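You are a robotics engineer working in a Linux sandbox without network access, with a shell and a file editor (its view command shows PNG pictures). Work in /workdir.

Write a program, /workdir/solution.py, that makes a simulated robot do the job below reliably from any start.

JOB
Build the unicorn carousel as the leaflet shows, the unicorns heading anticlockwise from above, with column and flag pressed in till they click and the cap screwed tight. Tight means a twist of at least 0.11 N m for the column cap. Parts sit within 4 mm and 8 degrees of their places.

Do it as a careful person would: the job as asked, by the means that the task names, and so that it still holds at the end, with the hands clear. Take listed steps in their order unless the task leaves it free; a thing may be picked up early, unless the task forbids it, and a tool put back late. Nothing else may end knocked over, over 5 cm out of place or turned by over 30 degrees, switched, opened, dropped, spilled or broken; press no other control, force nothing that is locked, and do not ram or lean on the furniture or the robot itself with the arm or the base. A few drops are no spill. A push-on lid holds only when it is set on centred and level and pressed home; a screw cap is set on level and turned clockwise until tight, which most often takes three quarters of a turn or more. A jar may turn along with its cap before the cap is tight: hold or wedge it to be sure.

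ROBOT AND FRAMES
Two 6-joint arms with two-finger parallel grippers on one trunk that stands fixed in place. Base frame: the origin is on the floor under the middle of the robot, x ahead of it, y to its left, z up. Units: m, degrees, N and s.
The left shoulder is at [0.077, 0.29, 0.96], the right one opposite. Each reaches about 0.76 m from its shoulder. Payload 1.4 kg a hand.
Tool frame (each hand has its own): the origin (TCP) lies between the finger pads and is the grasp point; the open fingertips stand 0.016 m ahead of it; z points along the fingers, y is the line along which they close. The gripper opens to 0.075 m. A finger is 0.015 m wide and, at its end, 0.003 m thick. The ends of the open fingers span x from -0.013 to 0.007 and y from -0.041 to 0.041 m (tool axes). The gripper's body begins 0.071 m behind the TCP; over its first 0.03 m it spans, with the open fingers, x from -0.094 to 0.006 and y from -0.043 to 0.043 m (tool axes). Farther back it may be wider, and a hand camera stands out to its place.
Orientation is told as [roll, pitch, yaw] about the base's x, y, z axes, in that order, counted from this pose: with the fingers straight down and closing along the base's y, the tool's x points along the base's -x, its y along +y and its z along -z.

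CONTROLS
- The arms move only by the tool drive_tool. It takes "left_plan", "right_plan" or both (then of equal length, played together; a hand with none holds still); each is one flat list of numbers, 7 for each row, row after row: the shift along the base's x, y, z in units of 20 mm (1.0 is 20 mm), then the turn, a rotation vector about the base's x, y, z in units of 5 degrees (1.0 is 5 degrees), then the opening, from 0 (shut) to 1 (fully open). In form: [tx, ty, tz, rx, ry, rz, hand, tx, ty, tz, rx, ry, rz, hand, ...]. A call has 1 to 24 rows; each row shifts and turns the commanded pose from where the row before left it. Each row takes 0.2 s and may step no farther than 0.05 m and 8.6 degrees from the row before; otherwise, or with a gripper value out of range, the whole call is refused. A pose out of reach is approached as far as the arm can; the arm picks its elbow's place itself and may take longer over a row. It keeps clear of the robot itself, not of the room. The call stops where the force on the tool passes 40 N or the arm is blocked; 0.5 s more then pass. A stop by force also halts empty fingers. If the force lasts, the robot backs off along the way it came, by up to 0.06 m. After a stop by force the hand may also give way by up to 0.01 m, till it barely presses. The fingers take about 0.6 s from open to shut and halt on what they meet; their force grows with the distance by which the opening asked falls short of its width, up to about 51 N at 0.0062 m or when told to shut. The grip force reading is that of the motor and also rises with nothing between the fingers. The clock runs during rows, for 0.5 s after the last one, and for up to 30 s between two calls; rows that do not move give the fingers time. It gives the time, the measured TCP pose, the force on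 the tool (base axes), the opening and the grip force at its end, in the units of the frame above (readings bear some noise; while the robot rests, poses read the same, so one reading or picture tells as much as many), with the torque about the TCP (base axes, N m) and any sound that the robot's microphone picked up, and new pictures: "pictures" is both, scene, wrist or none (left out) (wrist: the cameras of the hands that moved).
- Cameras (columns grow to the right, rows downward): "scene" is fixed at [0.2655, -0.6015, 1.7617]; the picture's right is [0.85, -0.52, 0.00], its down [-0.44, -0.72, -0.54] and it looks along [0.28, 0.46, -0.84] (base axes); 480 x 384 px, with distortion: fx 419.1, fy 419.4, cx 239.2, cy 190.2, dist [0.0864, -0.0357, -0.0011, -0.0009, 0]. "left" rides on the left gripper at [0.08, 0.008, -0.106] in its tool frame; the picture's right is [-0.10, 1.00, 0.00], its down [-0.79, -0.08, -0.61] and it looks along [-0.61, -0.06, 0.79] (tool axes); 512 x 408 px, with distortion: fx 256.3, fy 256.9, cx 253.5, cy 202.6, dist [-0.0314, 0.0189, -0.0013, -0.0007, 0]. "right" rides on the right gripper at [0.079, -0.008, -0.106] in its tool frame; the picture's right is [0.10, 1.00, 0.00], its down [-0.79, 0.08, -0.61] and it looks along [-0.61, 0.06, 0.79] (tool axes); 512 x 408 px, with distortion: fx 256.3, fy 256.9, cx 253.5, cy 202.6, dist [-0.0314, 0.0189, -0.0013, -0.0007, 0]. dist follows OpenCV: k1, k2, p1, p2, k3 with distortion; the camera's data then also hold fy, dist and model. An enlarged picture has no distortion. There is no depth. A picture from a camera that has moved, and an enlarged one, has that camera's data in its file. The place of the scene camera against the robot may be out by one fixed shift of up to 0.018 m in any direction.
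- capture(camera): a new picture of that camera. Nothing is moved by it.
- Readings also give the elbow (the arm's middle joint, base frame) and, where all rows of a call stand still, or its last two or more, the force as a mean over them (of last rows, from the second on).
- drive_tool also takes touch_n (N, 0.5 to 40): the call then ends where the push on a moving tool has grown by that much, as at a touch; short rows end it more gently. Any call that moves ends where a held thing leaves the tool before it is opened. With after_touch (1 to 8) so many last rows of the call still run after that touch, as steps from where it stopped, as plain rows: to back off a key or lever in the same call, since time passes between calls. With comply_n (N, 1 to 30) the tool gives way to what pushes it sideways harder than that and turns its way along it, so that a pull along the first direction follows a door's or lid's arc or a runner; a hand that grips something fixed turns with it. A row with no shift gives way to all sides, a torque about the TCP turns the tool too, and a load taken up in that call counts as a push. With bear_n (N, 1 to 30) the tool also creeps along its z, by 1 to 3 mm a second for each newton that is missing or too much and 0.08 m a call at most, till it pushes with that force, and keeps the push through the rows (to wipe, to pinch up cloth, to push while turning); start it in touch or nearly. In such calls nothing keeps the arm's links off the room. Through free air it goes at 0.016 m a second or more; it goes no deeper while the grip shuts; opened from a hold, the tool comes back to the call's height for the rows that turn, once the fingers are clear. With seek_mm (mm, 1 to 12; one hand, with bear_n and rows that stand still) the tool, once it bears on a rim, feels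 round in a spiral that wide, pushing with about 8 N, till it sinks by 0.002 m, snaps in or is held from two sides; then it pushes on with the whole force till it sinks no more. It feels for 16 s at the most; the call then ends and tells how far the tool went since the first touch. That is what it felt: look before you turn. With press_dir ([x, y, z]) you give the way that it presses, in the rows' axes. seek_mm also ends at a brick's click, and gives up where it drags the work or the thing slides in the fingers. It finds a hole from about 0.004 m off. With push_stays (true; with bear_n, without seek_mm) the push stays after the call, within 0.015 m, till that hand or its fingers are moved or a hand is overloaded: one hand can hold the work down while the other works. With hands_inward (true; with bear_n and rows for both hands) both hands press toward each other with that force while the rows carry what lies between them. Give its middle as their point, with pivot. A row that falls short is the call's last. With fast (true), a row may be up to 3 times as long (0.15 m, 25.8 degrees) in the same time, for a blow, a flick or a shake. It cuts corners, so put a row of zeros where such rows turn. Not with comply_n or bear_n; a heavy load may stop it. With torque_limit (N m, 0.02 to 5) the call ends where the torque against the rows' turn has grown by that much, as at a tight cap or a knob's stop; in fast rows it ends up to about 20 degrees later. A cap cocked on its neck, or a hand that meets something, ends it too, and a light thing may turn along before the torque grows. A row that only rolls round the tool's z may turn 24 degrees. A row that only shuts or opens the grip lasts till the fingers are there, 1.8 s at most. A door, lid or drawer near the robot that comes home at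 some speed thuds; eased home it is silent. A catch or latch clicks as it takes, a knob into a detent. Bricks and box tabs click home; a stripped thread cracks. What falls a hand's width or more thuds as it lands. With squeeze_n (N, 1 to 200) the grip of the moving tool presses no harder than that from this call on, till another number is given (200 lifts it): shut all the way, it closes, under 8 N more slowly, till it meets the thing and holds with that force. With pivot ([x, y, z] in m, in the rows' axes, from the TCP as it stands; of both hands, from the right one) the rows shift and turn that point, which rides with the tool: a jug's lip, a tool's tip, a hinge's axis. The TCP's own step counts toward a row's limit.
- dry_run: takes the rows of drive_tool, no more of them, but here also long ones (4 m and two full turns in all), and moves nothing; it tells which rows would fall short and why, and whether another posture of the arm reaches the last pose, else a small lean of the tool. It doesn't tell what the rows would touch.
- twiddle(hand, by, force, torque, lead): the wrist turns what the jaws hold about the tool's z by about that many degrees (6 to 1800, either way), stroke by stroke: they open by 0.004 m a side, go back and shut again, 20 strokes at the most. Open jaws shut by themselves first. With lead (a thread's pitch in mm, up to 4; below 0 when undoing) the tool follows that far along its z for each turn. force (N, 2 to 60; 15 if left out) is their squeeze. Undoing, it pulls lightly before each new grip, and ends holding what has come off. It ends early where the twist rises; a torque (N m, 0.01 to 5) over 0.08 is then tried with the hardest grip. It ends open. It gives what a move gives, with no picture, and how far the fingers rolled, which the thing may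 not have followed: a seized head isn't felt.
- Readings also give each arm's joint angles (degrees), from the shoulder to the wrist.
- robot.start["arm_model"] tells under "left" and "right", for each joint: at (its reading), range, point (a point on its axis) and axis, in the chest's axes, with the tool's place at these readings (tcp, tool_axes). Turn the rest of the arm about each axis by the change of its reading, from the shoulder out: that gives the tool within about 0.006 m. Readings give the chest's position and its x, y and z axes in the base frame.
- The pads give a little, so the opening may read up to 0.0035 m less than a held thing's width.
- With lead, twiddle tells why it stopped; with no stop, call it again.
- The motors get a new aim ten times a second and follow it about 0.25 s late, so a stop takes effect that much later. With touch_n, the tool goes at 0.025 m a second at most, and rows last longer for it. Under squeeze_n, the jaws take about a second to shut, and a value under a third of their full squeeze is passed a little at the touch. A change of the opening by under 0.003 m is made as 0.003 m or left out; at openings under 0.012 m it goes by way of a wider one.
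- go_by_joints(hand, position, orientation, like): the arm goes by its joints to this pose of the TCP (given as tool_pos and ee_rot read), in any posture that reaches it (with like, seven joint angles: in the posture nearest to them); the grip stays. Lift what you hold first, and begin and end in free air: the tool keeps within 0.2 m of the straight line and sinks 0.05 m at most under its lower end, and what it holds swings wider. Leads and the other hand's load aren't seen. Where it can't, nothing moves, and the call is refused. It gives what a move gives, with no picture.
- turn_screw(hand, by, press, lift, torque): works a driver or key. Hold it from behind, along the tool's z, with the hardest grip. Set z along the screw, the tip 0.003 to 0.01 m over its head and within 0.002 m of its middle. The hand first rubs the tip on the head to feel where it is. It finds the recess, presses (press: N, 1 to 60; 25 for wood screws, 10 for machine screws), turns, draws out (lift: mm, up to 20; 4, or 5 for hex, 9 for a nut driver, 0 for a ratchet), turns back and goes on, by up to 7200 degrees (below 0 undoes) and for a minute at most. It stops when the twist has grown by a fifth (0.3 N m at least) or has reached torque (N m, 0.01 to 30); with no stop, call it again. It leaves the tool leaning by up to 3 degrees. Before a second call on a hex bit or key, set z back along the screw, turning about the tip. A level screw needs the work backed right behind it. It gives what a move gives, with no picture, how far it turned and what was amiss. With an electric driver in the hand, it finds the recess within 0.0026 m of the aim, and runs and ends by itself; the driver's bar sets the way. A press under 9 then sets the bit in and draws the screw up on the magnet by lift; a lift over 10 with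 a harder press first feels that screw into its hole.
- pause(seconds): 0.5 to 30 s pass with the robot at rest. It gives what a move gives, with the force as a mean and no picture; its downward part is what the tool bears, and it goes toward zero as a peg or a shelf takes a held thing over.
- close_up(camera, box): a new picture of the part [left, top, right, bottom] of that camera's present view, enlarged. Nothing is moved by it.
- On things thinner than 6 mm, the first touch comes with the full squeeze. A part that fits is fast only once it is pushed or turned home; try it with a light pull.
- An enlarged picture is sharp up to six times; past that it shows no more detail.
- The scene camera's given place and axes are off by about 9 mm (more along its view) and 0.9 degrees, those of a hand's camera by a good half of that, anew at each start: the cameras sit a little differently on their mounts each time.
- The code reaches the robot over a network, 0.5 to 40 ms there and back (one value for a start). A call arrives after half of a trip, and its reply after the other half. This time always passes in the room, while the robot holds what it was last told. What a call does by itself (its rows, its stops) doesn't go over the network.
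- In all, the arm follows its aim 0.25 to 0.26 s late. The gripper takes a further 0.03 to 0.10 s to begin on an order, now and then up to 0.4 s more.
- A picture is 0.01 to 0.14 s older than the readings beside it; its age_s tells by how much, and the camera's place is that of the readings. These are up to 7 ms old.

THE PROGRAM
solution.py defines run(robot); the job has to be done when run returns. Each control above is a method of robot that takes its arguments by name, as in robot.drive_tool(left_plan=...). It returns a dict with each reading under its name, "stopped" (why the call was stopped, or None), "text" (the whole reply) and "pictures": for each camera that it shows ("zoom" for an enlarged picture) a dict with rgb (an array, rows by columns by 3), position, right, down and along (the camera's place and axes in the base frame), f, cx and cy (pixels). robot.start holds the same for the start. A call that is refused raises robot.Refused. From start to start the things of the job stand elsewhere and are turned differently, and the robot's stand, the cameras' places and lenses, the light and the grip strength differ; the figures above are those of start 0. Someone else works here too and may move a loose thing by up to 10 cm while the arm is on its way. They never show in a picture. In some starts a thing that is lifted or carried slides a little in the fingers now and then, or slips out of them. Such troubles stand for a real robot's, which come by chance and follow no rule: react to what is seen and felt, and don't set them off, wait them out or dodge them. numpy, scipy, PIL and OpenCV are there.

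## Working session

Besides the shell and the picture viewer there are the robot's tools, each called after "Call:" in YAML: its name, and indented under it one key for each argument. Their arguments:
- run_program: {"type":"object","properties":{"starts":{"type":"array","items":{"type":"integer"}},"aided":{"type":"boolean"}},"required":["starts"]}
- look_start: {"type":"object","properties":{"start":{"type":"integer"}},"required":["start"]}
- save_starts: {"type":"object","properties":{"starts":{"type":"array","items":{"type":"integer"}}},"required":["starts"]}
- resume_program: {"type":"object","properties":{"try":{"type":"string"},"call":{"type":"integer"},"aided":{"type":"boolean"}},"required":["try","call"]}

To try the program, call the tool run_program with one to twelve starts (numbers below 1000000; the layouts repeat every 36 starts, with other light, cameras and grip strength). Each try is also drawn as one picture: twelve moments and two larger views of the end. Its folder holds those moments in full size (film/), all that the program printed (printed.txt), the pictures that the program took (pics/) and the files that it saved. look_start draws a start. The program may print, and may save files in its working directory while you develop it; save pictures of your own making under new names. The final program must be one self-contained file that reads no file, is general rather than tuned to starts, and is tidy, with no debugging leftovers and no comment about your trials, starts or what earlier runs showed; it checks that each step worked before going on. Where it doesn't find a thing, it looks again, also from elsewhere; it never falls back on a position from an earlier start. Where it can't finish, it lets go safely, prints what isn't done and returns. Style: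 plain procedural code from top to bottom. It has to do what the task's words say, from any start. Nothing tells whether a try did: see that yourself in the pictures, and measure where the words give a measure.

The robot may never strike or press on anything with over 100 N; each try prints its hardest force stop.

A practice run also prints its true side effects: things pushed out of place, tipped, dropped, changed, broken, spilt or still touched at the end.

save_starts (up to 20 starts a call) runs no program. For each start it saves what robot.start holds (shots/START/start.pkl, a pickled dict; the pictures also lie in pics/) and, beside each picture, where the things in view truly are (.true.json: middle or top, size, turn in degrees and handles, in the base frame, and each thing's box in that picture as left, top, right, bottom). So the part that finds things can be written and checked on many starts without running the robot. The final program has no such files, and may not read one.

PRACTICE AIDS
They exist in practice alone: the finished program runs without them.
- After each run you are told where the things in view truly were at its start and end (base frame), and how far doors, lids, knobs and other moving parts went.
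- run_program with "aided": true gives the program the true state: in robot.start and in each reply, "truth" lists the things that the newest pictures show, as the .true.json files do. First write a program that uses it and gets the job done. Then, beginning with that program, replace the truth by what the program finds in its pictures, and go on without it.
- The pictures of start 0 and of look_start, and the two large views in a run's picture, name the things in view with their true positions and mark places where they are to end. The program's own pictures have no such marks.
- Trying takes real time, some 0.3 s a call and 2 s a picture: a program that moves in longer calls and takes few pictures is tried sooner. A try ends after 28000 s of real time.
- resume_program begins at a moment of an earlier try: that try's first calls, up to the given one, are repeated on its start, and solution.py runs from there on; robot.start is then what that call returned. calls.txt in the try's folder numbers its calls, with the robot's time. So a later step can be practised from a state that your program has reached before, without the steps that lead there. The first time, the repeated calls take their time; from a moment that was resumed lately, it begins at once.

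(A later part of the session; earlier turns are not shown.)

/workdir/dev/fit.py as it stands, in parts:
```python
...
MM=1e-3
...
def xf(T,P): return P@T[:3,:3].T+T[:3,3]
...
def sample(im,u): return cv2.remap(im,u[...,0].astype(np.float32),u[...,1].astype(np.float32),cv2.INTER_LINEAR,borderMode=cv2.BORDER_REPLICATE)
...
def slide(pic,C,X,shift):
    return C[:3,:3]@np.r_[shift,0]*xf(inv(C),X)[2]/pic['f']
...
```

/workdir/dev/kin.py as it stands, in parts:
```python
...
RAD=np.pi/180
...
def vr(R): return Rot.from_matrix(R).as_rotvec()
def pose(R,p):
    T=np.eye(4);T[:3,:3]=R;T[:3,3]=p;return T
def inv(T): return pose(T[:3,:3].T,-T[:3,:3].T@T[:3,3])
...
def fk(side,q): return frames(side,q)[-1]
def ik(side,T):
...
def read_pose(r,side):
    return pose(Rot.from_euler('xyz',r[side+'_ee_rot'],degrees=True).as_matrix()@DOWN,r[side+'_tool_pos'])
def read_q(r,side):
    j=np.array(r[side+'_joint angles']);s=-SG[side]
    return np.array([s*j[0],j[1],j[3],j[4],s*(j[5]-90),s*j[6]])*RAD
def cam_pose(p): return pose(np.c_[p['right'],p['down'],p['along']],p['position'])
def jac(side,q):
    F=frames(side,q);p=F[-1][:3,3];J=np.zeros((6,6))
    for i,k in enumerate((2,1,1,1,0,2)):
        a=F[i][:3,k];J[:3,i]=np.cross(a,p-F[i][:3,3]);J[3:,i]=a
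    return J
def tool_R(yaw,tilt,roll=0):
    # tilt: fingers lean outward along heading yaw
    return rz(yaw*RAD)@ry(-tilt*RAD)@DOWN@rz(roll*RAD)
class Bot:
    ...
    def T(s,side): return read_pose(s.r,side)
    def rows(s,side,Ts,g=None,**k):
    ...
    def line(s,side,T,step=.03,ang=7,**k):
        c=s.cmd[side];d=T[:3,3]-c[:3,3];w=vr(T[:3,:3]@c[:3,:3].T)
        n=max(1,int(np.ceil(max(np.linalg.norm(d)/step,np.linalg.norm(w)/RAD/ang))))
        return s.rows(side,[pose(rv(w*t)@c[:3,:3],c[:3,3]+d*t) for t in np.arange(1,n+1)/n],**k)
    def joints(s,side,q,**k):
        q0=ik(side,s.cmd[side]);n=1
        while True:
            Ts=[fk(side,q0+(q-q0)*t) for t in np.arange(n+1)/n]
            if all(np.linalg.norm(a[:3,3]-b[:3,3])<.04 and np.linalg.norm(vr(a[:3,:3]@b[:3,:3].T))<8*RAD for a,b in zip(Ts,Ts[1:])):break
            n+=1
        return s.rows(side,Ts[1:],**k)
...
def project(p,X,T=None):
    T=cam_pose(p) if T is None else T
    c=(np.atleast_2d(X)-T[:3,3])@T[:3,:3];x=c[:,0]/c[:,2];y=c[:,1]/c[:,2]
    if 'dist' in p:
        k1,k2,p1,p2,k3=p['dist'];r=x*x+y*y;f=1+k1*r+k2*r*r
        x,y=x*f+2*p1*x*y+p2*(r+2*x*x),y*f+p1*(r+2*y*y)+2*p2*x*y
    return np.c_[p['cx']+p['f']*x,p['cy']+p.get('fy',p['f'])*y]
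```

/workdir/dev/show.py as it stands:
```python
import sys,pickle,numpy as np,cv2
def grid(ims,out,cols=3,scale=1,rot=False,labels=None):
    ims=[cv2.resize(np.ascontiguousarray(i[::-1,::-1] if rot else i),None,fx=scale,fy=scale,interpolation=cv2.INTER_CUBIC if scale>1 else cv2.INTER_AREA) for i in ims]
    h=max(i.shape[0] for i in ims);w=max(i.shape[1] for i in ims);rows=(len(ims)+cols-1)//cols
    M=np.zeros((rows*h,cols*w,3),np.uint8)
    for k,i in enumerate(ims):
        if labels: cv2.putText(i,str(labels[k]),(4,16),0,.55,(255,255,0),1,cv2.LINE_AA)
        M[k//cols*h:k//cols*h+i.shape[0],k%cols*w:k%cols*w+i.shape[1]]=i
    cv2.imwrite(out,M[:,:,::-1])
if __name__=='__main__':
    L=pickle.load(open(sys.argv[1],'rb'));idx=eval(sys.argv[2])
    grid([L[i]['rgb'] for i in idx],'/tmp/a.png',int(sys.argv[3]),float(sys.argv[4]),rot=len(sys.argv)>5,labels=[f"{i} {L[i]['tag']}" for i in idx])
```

View /tmp/a.png

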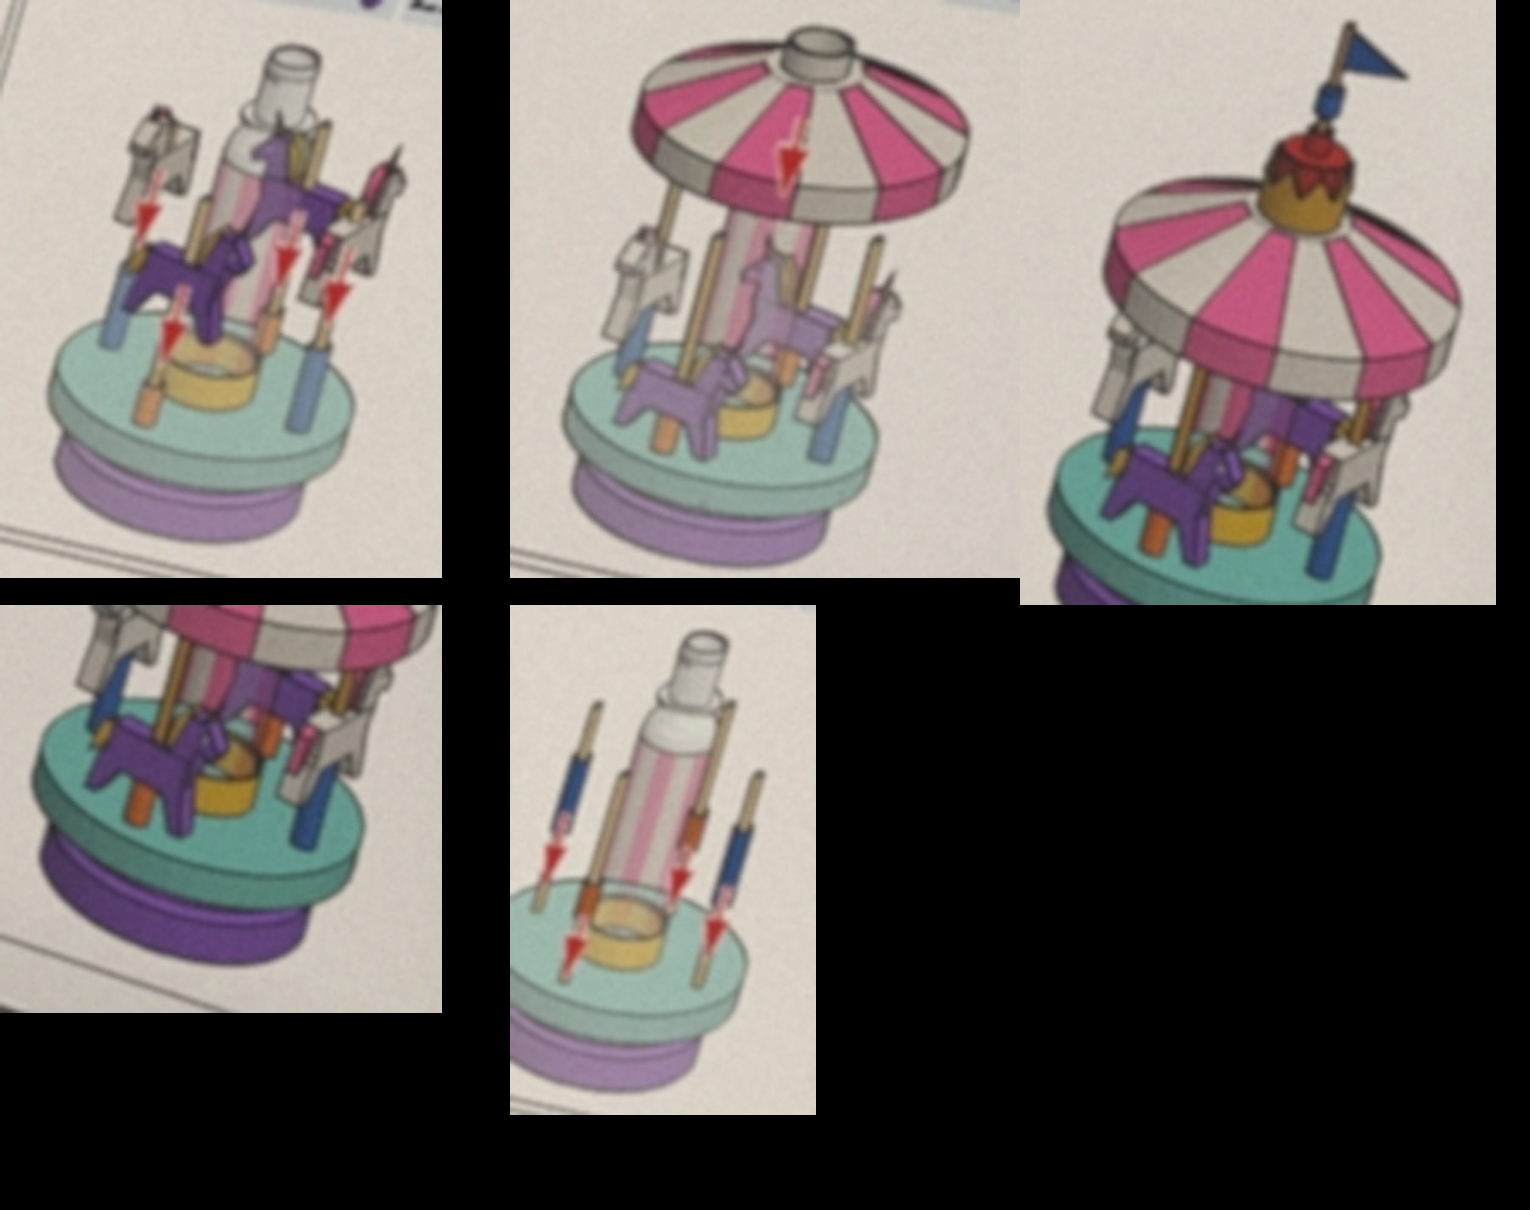

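```bash
cd /workdir
python3 dev/show.py runs/010_start0/log.pkl "[0,3,4,6,7,8,9,12,17]" 3 1 rot; cat runs/010_start0/printed.txt | cut -c1-220
```

```text
none carousel deck 55 0
none column cap 30 -15
none uni 30 -90
{'name': 'carousel base', 'centre': [0.592, -0.027, 0.763], 'size': [0.124, 0.124, 0.046], 'yaw': -73.0, 'tilt': 0, 'foot_top_z': [0.74, 0.786]}
{'name': 'bearing disc', 'centre': [0.679, -0.226, 0.754], 'size': [0.05, 0.05, 0.01], 'yaw': -39.0, 'tilt': 0, 'foot_top_z': [0.749, 0.759]}
{'name': 'carousel deck', 'centre': [0.736, -0.44, 0.764], 'size': [0.15, 0.15, 0.031], 'yaw': -144.0, 'tilt': 0, 'foot_top_z': [0.749, 0.78]}
{'name': 'carousel pole', 'centre': [0.544, -0.281, 0.811], 'size': [0.006, 0.006, 0.124], 'yaw': -89.0, 'tilt': 2, 'foot_top_z': [0.749, 0.873]}
{'name': 'long straw', 'centre': [0.427, -0.12, 0.76], 'size': [0.012, 0.012, 0.04], 'yaw': -94.0, 'tilt': 0, 'foot_top_z': [0.74, 0.78]}
{'name': 'foam unicorn', 'centre': [0.502, 0.33, 0.779], 'size': [0.064, 0.012, 0.061], 'yaw': -175.0, 'tilt': 0, 'foot_top_z': [0.749, 0.81]}
{'name': 'short straw', 'centre': [0.4, -0.39, 0.749], 'size': [0.012, 0.012, 0.019], 'yaw': -148.0, 'tilt': 0, 'foot_top_z': [0.74, 0.759]}
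{'name': 'striped canopy', 'centre': [0.682, 0.376, 0.775], 'size': [0.16, 0.16, 0.056], 'yaw': -94.0, 'tilt': 5, 'foot_top_z': [0.738, 0.811]}
{'name': 'roof crown', 'centre': [0.499, 0.381, 0.757], 'size': [0.039, 0.039, 0.025], 'yaw': 149.0, 'tilt': 16, 'foot_top_z': [0.738, 0.777]}
```

View /tmp/a.png

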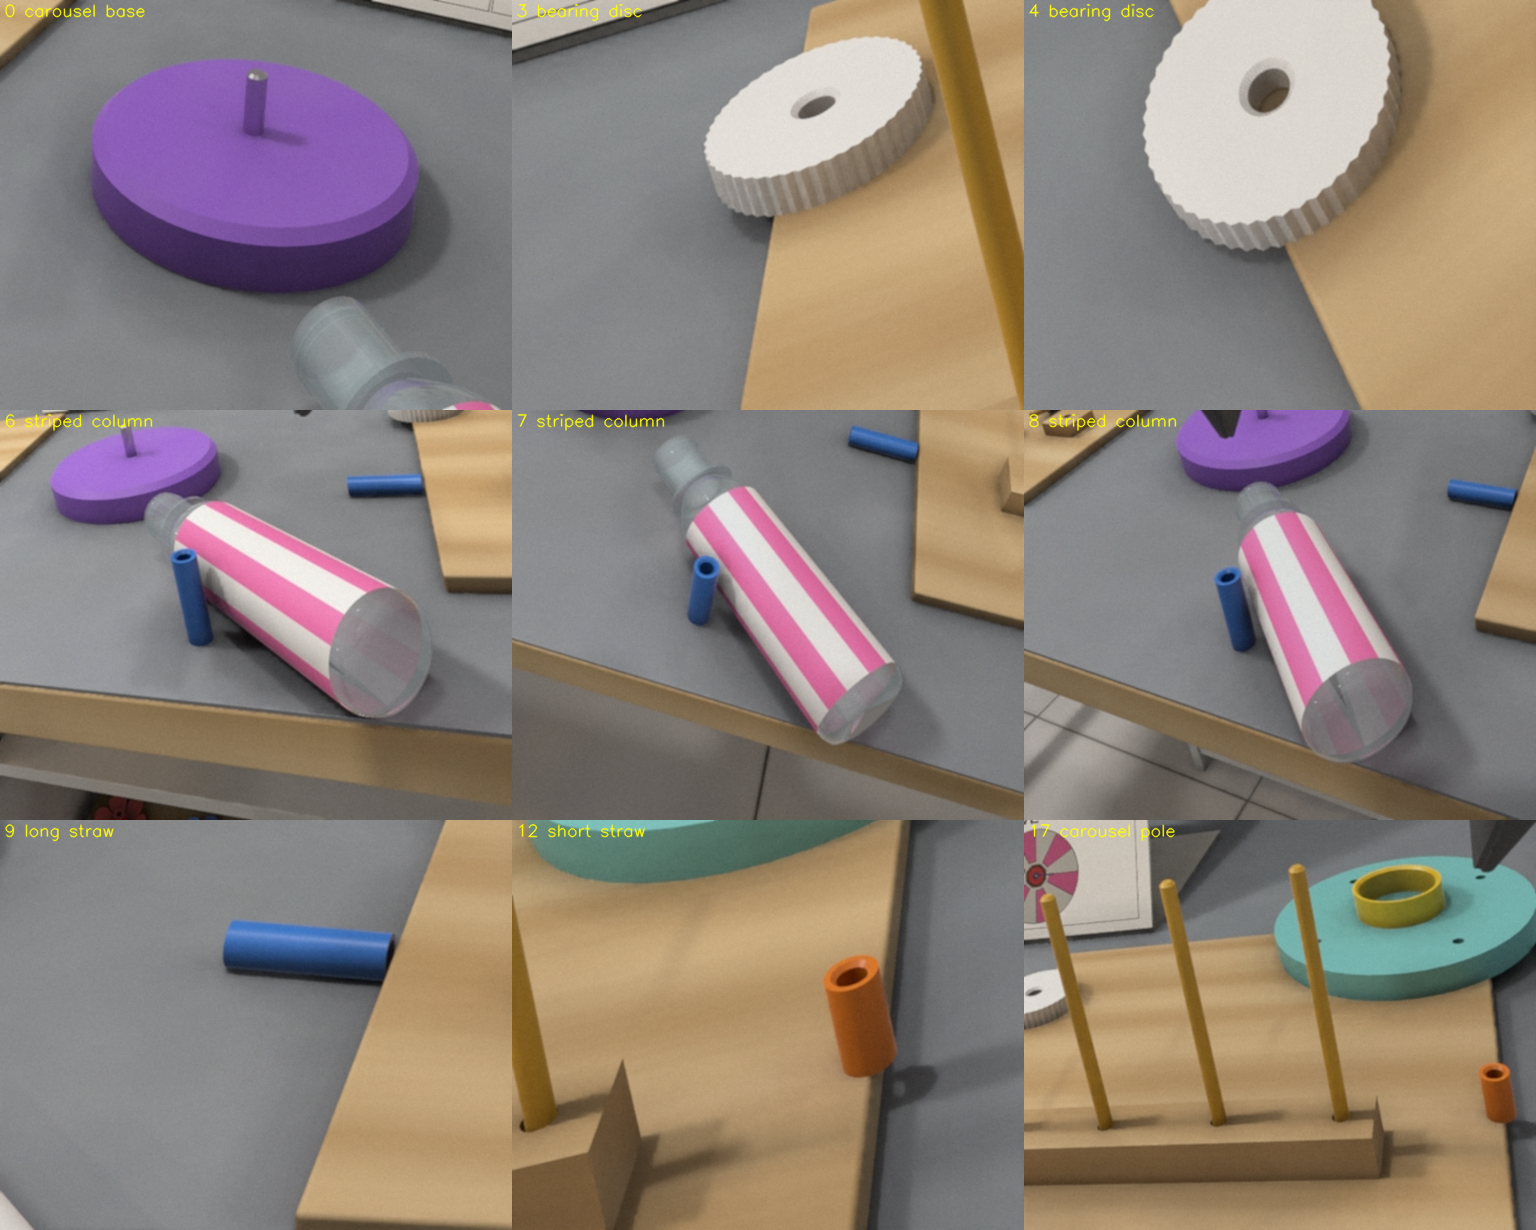

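```bash
cd /workdir; python3 dev/show.py runs/010_start0/log.pkl "[20,21,23,24,25,28,29,31,34]" 3 1 rot; grep -h -o '"name": "\(striped column\|column cap\|roof flag\)"[^}]*' shots/*/pics/*.true.json | head -12
```

```text
(no output)
```

View /tmp/a.png

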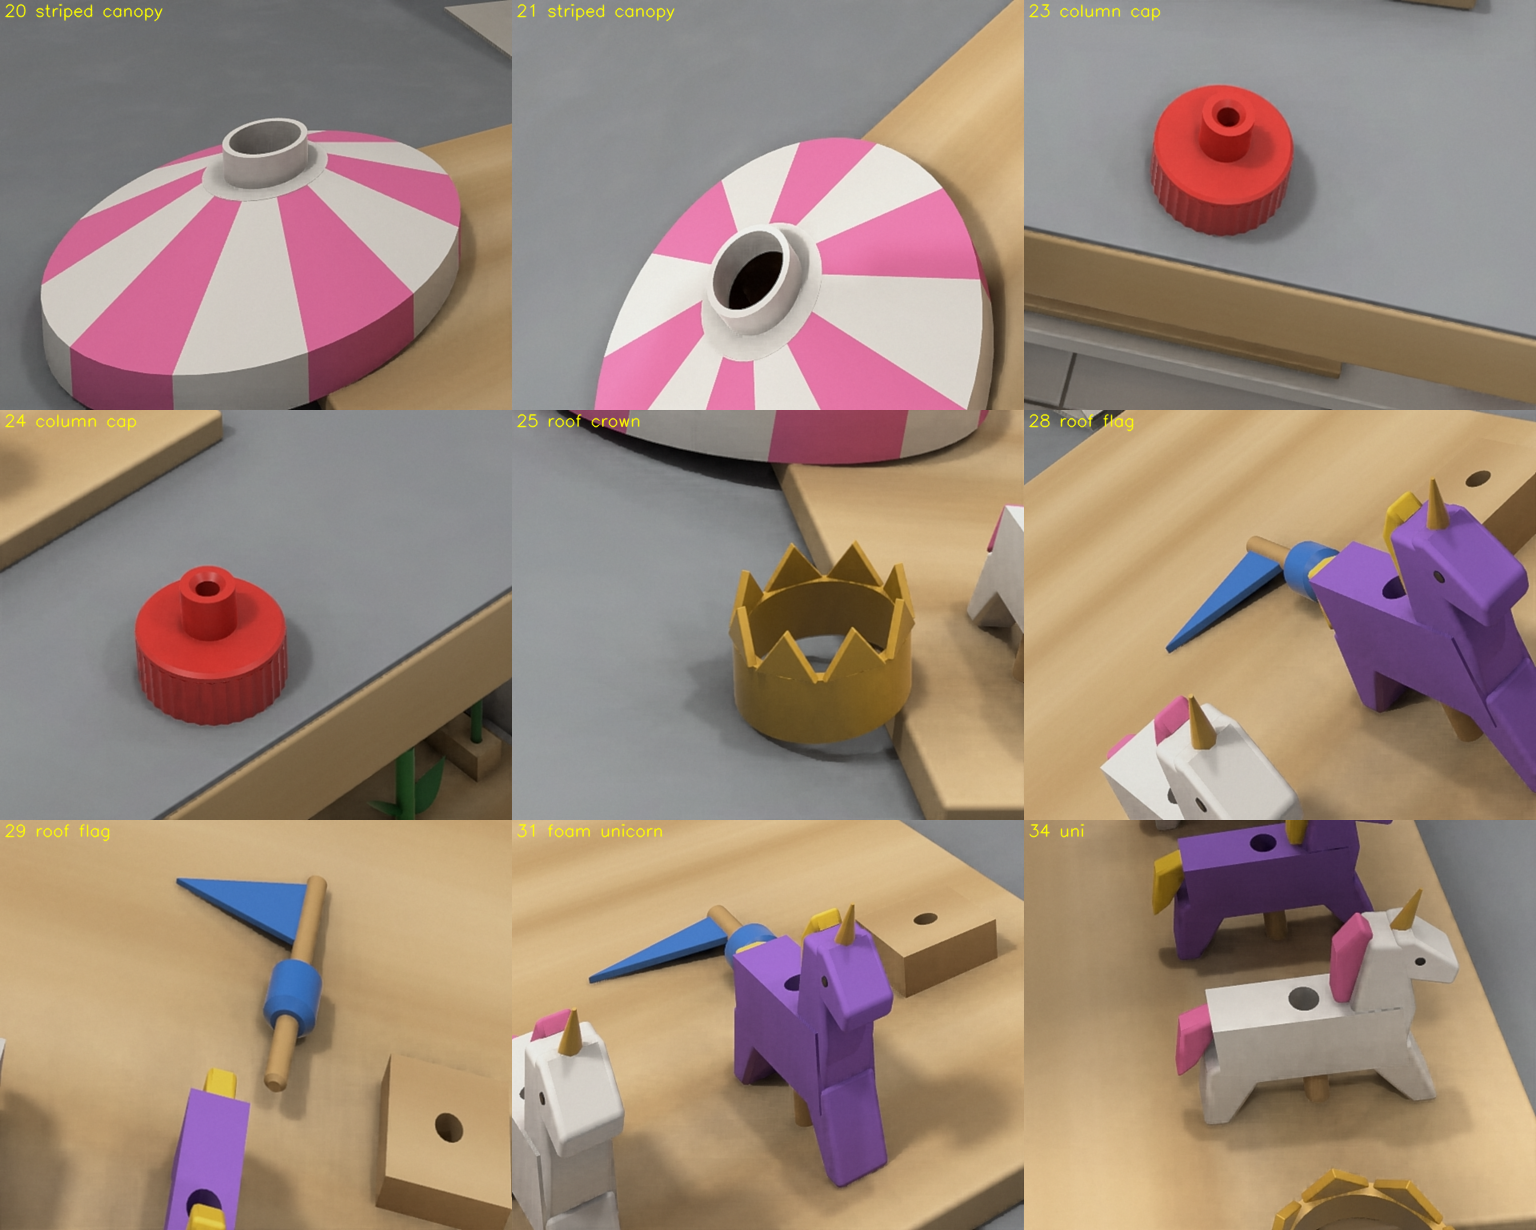

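```bash
cd /workdir; python3 - <<'EOF'
import json,glob,collections
S=collections.defaultdict(set)
for f in glob.glob('shots/*/pics/*.true.json')+glob.glob('runs/*/pics/*.true.json')+glob.glob('pics/*.json'):
    d=json.load(open(f))
    for t in d.get('things',[]): S[t['name']].add(tuple(t['size']))
for k,v in S.items(): print(k,list(v)[:5])
EOF
grep -rl "striped column" . | head; ls pics | head; python3 - <<'EOF'
import pickle
L=pickle.load(open('/workdir/runs/004_start0/log.pkl','rb'))
print([(i,p['tag']) for i,p in enumerate(L)])
EOF
```

```text
carousel base [(0.124, 0.124, 0.046)]
bearing disc [(0.05, 0.05, 0.01)]
carousel deck [(0.15, 0.15, 0.031)]
carousel pole [(0.006, 0.006, 0.124)]
long straw [(0.012, 0.012, 0.04)]
foam unicorn [(0.064, 0.012, 0.061)]
short straw [(0.012, 0.012, 0.019)]
striped canopy [(0.16, 0.16, 0.056)]
roof crown [(0.039, 0.039, 0.025)]
./runs/009_start1/solution.py
./runs/010_start0/solution.py
./runs/010_start0/log.pkl
[(0, 'col'), (1, 'col'), (2, 'col'), (3, 'col'), (4, 'base'), (5, 'base'), (6, 'disc'), (7, 'disc'), (8, 'deck'), (9, 'deck'), (10, 'poles'), (11, 'poles'), (12, 'up'), (13, 'uni'), (14, 'uni'), (15, 'flag'), (16, 'flag'), (17, 'canopy'), (18, 'canopy'), (19, 'crown'), (20, 'crown'), (21, 'cap'), (22, 'cap')]
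```

```bash
cd /workdir; python3 dev/show.py runs/008_start0/log.pkl "[10,11,12,14,16,18]" 3 1 rot
```

```text
(no output)
```

View /tmp/a.png

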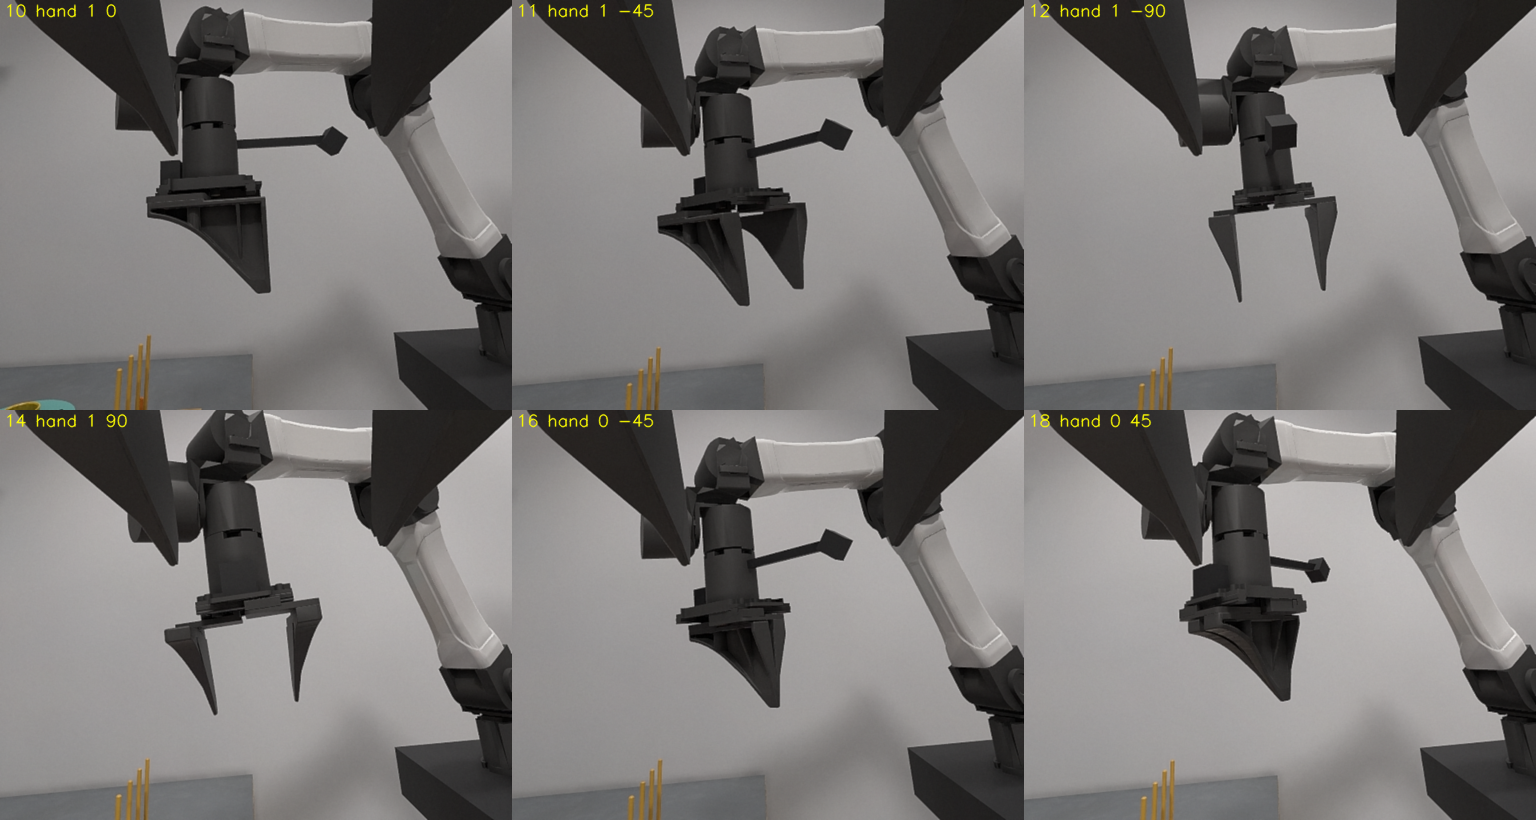

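```bash
cd /workdir; cat > dev/rect.py <<'EOF'
from fit import *
def rect(p,C,T,ax,lo,hi,s=4,off=0,step=10):
    # ax=(i,j): object axes shown right, up; lo,hi in mm
    a=np.arange(lo[0],hi[0],1/s);b=np.arange(hi[1],lo[1],-1/s);A,Bb=np.meshgrid(a,b)
    P=np.full(A.shape+(3,),float(off));P[...,ax[0]]=A;P[...,ax[1]]=Bb
    u=project(p,xf(T,P.reshape(-1,3)*MM),C).reshape(A.shape+(2,));im=sample(p['rgb'],u)
    im=(255*(im/255)**.6).astype(np.uint8);ov=im.copy()
    for x in range(int(np.ceil(lo[0]/step))*step,int(hi[0]),step):
        X=int((x-lo[0])*s);cv2.line(ov,(X,0),(X,im.shape[0]),(255,255,0) if x%(5*step)==0 else (0,255,255),1)
        if x%(2*step)==0: cv2.putText(im,str(x),(X+2,12),0,.4,(255,0,0),1)
    for y in range(int(np.ceil(lo[1]/step))*step,int(hi[1]),step):
        Y=int((hi[1]-y)*s);cv2.line(ov,(0,Y),(im.shape[1],Y),(255,255,0) if y%(5*step)==0 else (0,255,255),1)
        if y%(2*step)==0: cv2.putText(im,str(y),(2,Y-2),0,.4,(255,0,0),1)
    return cv2.addWeighted(im,.75,ov,.25,0)
EOF
python3 - <<'EOF'
import sys;sys.path.insert(0,'/workdir/dev')
from rect import *
from show import grid
L=pickle.load(open('/workdir/runs/008_start0/log.pkl','rb'))
ims=[]
def shifted(p,X,u):
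    C=cam_pose(p);T=read_pose(p['reading'],'right');W=xf(T,np.array(X)*MM);u=np.array([511,407])-u
    d=u-project(p,W,C)[0];T[:3,3]+=slide(p,C,W,d);print(d,np.linalg.norm(W-C[:3,3]),xf(inv(T),C[:3,3]));return C,T
p=L[10];C,T=shifted(p,(7,37.5,16),np.array([270,292]));ims.append(rect(p,C,T,(0,2),(-115,-120),(30,30),4.5,37.5))
p=L[14];C,T=shifted(p,(0,-38,16),np.array([216,713-409]));ims.append(rect(p,C,T,(1,2),(-72,-120),(73,30),4.5,0))
p=L[10];C,T=shifted(p,(7,37.5,16),np.array([270,292]));ims.append(rect(p,C,T,(0,2),(-170,-290),(120,10),2.25,0))
grid(ims,'/tmp/a.png',3,.8)
EOF
```

```text
[-7.8353  3.6014] 0.3630941060959361 [-0.0223  0.3947 -0.0347]
[-9.6332 -2.4264] 0.40683863014420746 [-0.4022 -0.0126 -0.0401]
[-7.8353  3.6014] 0.3630941060959361 [-0.0223  0.3947 -0.0347]
```

View /tmp/a.png

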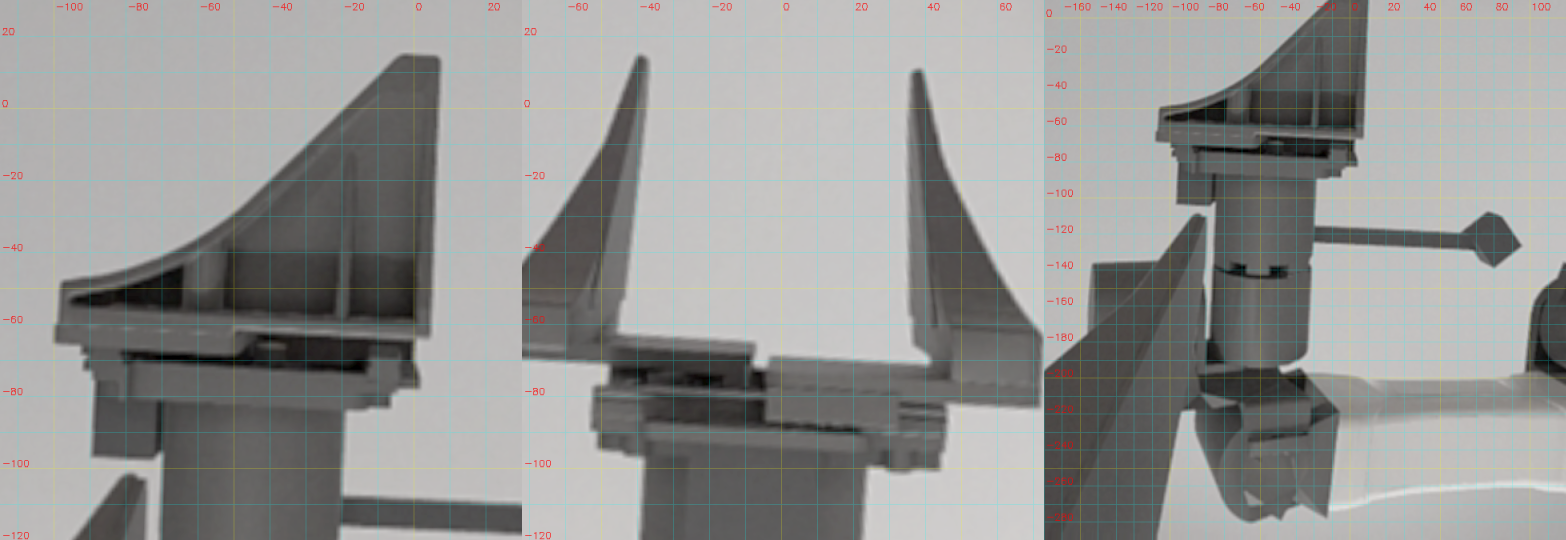

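```bash
cd /workdir
cat > solution.py <<'EOF'
import sys; sys.path.insert(0,'/workdir/dev')
from kin import *
def readq(r,side):
    q=read_q(r,side);T=read_pose(r,side);F=fk(side,q);J=jac(side,q)
    e=np.r_[T[:3,3]-F[:3,3],vr(T[:3,:3]@F[:3,:3].T)];W=np.r_[[1/1e-4]*3,[1/(.1*RAD)]*3]
    A=np.r_[J*W[:,None],np.eye(6)/(.1*RAD)];return q+np.linalg.lstsq(A,np.r_[e*W,np.zeros(6)],rcond=None)[0]
def run(robot):
    B=Bot(robot);s='right';log=[]
    B.joints('left',np.array([30,-10,100,70,0,0])*RAD)
    band=np.array([.4,1.3,.9,.9,.55,.6])*RAD
    for yaw,t,p in ((30,50,(.53,-.06,.95)),(10,25,(.42,-.08,.95))):
        T0=pose(tool_R(yaw,t),p);q0=ik(s,T0);print('q',q0/RAD)
        J=jac(s,q0);tip=np.array([0,0,-.11]);Jt=J[:3]+np.cross(J[3:].T,tip).T
        line=np.linalg.solve(J,[0,0,-1,0,0,0]);print('line deg/20mm',line*.02/RAD)
        two=np.zeros(6);two[[1,3]]=np.linalg.lstsq(Jt[:,[1,3]],[0,0,-1],rcond=None)[0];print('two',two*.02/RAD)
        B.joints(s,q0)
        for name,d,n in (('line',line,5),('line',line,10),('two',two,5)):
            out=[]
            for h in (0,0,1,2,3,5,8):
                qt=q0+d*h*1e-3
                moving=abs(d*.025)>.3*RAD;sg=np.where(moving,np.sign(d),1)
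                top=qt-d*.025;pre=top-sg*(1.2*RAD*~moving+band)
                c0=ik(s,B.cmd[s]);path=[c0+(pre-c0)*k for k in (.4,.8,1,1)]
                mid=top+sg*band*np.where(moving,.8,1);path+=[pre+(mid-pre)*k for k in (.5,.85,1)]
                end=qt+sg*band;u=np.arange(1,n+1)/n;path+=[mid+(end-mid)*k for k in 1-(1-u)**2]+[end]
                r=B.rows(s,[fk(s,q) for q in path]);q=readq(r,s);e=q-qt
                out.append(np.r_[Jt@e*1e3,e/RAD]);
                log.append((end,q,r[s+'_force'],r[s+'_moment']))
            out=np.array(out);print(name,n,'mean',np.round(out.mean(0),2),'sd',np.round(out.std(0),2))
    pickle.dump(log,open('log.pkl','wb'))
EOF
```

```text
(no output)
```

Call:
run_program:
  starts: [3]

```text
start 3: the program ran to its end; ended at 151 s after 45 calls; force stops 0; side effects: none; picture: runs/013_start3/film.png
truly, at the start (base frame, m): carousel base middle [0.374, -0.037, 0.763], turned -76.0 degrees; bearing disc middle [0.309, -0.551, 0.745], turned -172.0 degrees; carousel deck middle [0.487, -0.426, 0.764], turned 2.0 degrees; carousel pole middle [0.327, -0.277, 0.811], turned -90.0 degrees; long straw middle [0.274, -0.059, 0.76], turned 171.0 degrees; foam unicorn middle [0.326, 0.357, 0.779], turned 177.0 degrees; carousel pole middle [0.327, -0.327, 0.811], turned -90.0 degrees; short straw middle [0.326, -0.244, 0.758], turned -45.0 degrees; foam unicorn middle [0.323, 0.307, 0.779], turned 177.0 degrees; carousel pole middle [0.327, -0.377, 0.811], turned -90.0 degrees; foam unicorn middle [0.32, 0.257, 0.779], turned 177.0 degrees; carousel pole middle [0.327, -0.427, 0.811], turned -90.0 degrees; short straw middle [0.233, -0.171, 0.749], turned -19.0 degrees; foam unicorn middle [0.317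, 0.207, 0.779], turned 177.0 degrees; striped canopy middle [0.495, 0.37, 0.776], turned -32.0 degrees; roof crown middle [0.524, -0.05, 0.752], turned -165.0 degrees
truly, at the end (base frame, m): carousel base middle [0.374, -0.037, 0.763], turned -76.0 degrees; bearing disc middle [0.309, -0.551, 0.745], turned -172.0 degrees; carousel deck middle [0.487, -0.426, 0.764], turned 2.0 degrees; long straw middle [0.274, -0.059, 0.76], turned 171.0 degrees; foam unicorn middle [0.326, 0.357, 0.779], turned 177.0 degrees; foam unicorn middle [0.323, 0.307, 0.779], turned 177.0 degrees; foam unicorn middle [0.32, 0.257, 0.779], turned 177.0 degrees; carousel pole middle [0.327, -0.427, 0.811], turned -90.0 degrees; short straw middle [0.233, -0.171, 0.749], turned -19.0 degrees; foam unicorn middle [0.317, 0.207, 0.779], turned 177.0 degrees; striped canopy middle [0.495, 0.37, 0.776], turned -32.0 degrees; roof crown middle [0.524, -0.05, 0.752], turned -165.0 degrees; striped column middle [0.267, -0.24, 0.77], turned 130.0 degrees; column cap middle [0.494, 0.224, 0.76], turned 89.0 degrees; roof flag middle [0.227, 0.434, 0.745], turned -121.0 degrees; leaflet middle [0.723, -0.052, 0.873], turned -84.0 degrees
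q [26.3691 24.1077 94.0578 11.8912 -2.7806 -2.3357]
line deg/20mm [ 0.      1.0955  3.1114 -4.2069 -0.      0.    ]
two [ 0.      2.5745  0.     -1.0359  0.      0.    ]
line 5 mean [-1.67 -0.59 -2.63  0.04  0.13  0.2   0.05 -0.02 -0.09] sd [0.4  0.55 0.55 0.08 0.08 0.11 0.16 0.19 0.07]
line 10 mean [-1.4   0.23 -3.54  0.14  0.28  0.2  -0.14  0.17  0.11] sd [0.56 0.57 0.71 0.11 0.07 0.19 0.22 0.27 0.09]
two 5 mean [-2.03 -0.15 -4.89  0.15  0.28  0.47 -0.32  0.25  0.2 ] sd [0.52 0.63 1.24 0.08 0.17 0.17 0.14 0.07 0.04]
q [33.0462 20.6513 87.5931 48.5319  9.523  21.085 ]
line deg/20mm [ 0.      0.3533  4.0728 -4.4261 -0.      0.    ]
two [ 0.      2.9999  0.     -1.0365  0.      0.    ]
line 5 mean [-0.75  0.3  -4.27  0.08  0.28  0.53 -0.57  0.    0.04] sd [0.58 0.44 0.66 0.08 0.09 0.14 0.15 0.14 0.1 ]
line 10 mean [-0.07  0.73 -4.89  0.07  0.44  0.46 -0.69 -0.03 -0.02] sd [0.43 0.81 0.48 0.04 0.11 0.17 0.2  0.14 0.07]
two 5 mean [-1.42  0.57 -6.26  0.26  0.49  0.66 -0.68  0.23  0.29] sd [0.7  0.63 0.57 0.07 0.17 0.23 0.15 0.05 0.1 ]
```

```bash
cd /workdir; python3 - <<'EOF'
import sys;sys.path.insert(0,'/workdir/dev')
from kin import *
L=pickle.load(open('runs/013_start3/log.pkl','rb'))
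np.set_printoptions(precision=2)
X=[];Y=[]
for i,(c,q,f,m) in enumerate(L):
    tau=jac('right',q).T@np.r_[f,m];X.append((c-q)/RAD);Y.append(tau)
    if i<14 or 21<=i<28: print((c-q)/RAD,tau)
X=np.array(X);Y=np.array(Y)
for j in range(6):
    k=np.polyfit(X[:,j],Y[:,j],1);print(j,k,np.std(Y[:,j]-np.polyval(k,X[:,j])),Y[:,j].mean()/X[:,j].mean())
EOF
```

```text
[ 0.39  1.33  0.74 -1.11  0.67  0.75] [ 0.12 -1.15 -0.9  -0.28 -0.08 -0.04]
[ 0.19  1.19  0.57 -0.81  0.38  0.67] [-0.2  -1.13 -1.11 -0.46  0.04 -0.07]
[ 0.38  1.2   0.76 -1.2   0.39  0.64] [-0.18 -1.11 -0.86 -0.3   0.05 -0.09]
[ 0.49  1.07  0.86 -1.03  0.96  0.79] [-0.52 -0.67 -0.86 -0.4   0.16 -0.09]
[ 0.38  1.13  0.66 -0.9   0.57  0.75] [ 0.21 -1.16 -1.22 -0.52 -0.07 -0.04]
[ 0.37  1.09  0.77 -0.85  0.58  0.66] [-0.16 -1.29 -1.03 -0.36  0.02 -0.05]
[ 0.35  1.21  0.55 -0.73  0.44  0.57] [-0.29 -1.51 -1.23 -0.44  0.02 -0.06]
[ 0.45  0.96  1.08 -1.27  0.68  0.58] [ 0.26 -1.09 -1.17 -0.52 -0.13 -0.05]
[ 0.21  1.02  0.43 -0.64  0.27  0.49] [-0.26 -0.78 -0.89 -0.4   0.07 -0.12]
[ 0.39  1.16  0.57 -0.7   0.85  0.63] [-0.47 -1.12 -0.94 -0.31  0.15 -0.1 ]
[ 0.24  1.05  0.66 -0.81  0.26  0.46] [-0.34 -1.36 -1.   -0.31  0.06 -0.08]
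[ 0.25  1.    0.73 -0.74  0.27  0.38] [-0.21 -1.43 -1.09 -0.36  0.03 -0.07]
[ 0.11  0.96  0.7  -0.56 -0.02  0.4 ] [-0.63 -1.29 -1.15 -0.45  0.16 -0.12]
[ 0.18  0.98  0.75 -0.63  0.35  0.5 ] [-0.51 -1.75 -1.49 -0.57  0.11 -0.07]
[ 0.37  0.97  0.58 -0.49  0.48  0.51] [-0.3  -0.79 -0.88 -0.33  0.13 -0.09]
[ 0.2   0.97  0.53 -0.54  0.28  0.37] [-0.29 -0.59 -0.47 -0.04  0.07 -0.07]
[ 0.25  1.08  0.27 -0.12  0.59  0.66] [-0.23 -0.9  -0.83 -0.19  0.11 -0.12]
[ 0.43  1.21  0.21 -0.19  0.75  0.7 ] [-0.44 -0.94 -0.52  0.11  0.19 -0.15]
[ 0.34  0.95  0.44 -0.39  0.48  0.58] [-0.16 -0.87 -0.68 -0.07  0.07 -0.09]
[ 0.39  1.03  0.32 -0.19  0.66  0.48] [-0.08 -0.7  -0.63 -0.14  0.01 -0.08]
[ 0.24  0.91  0.25 -0.35  0.58  0.62] [-0.28 -0.76 -0.48  0.04  0.14 -0.14]
0 [ 0.15 -0.31] 0.23042621894875687 -0.9707913700024458
1 [-1.04  0.09] 0.2707773789934766 -0.948715004439725
2 [-0.81 -0.34] 0.31320671647435055 -1.5179106571777732
3 [0.47 0.07] 0.19603486917769897 0.3343880229375361
4 [-0.02  0.09] 0.08192171994762569 0.1861910516298122
5 [ 0.03 -0.11] 0.027354770146241145 -0.1819218321191014
```

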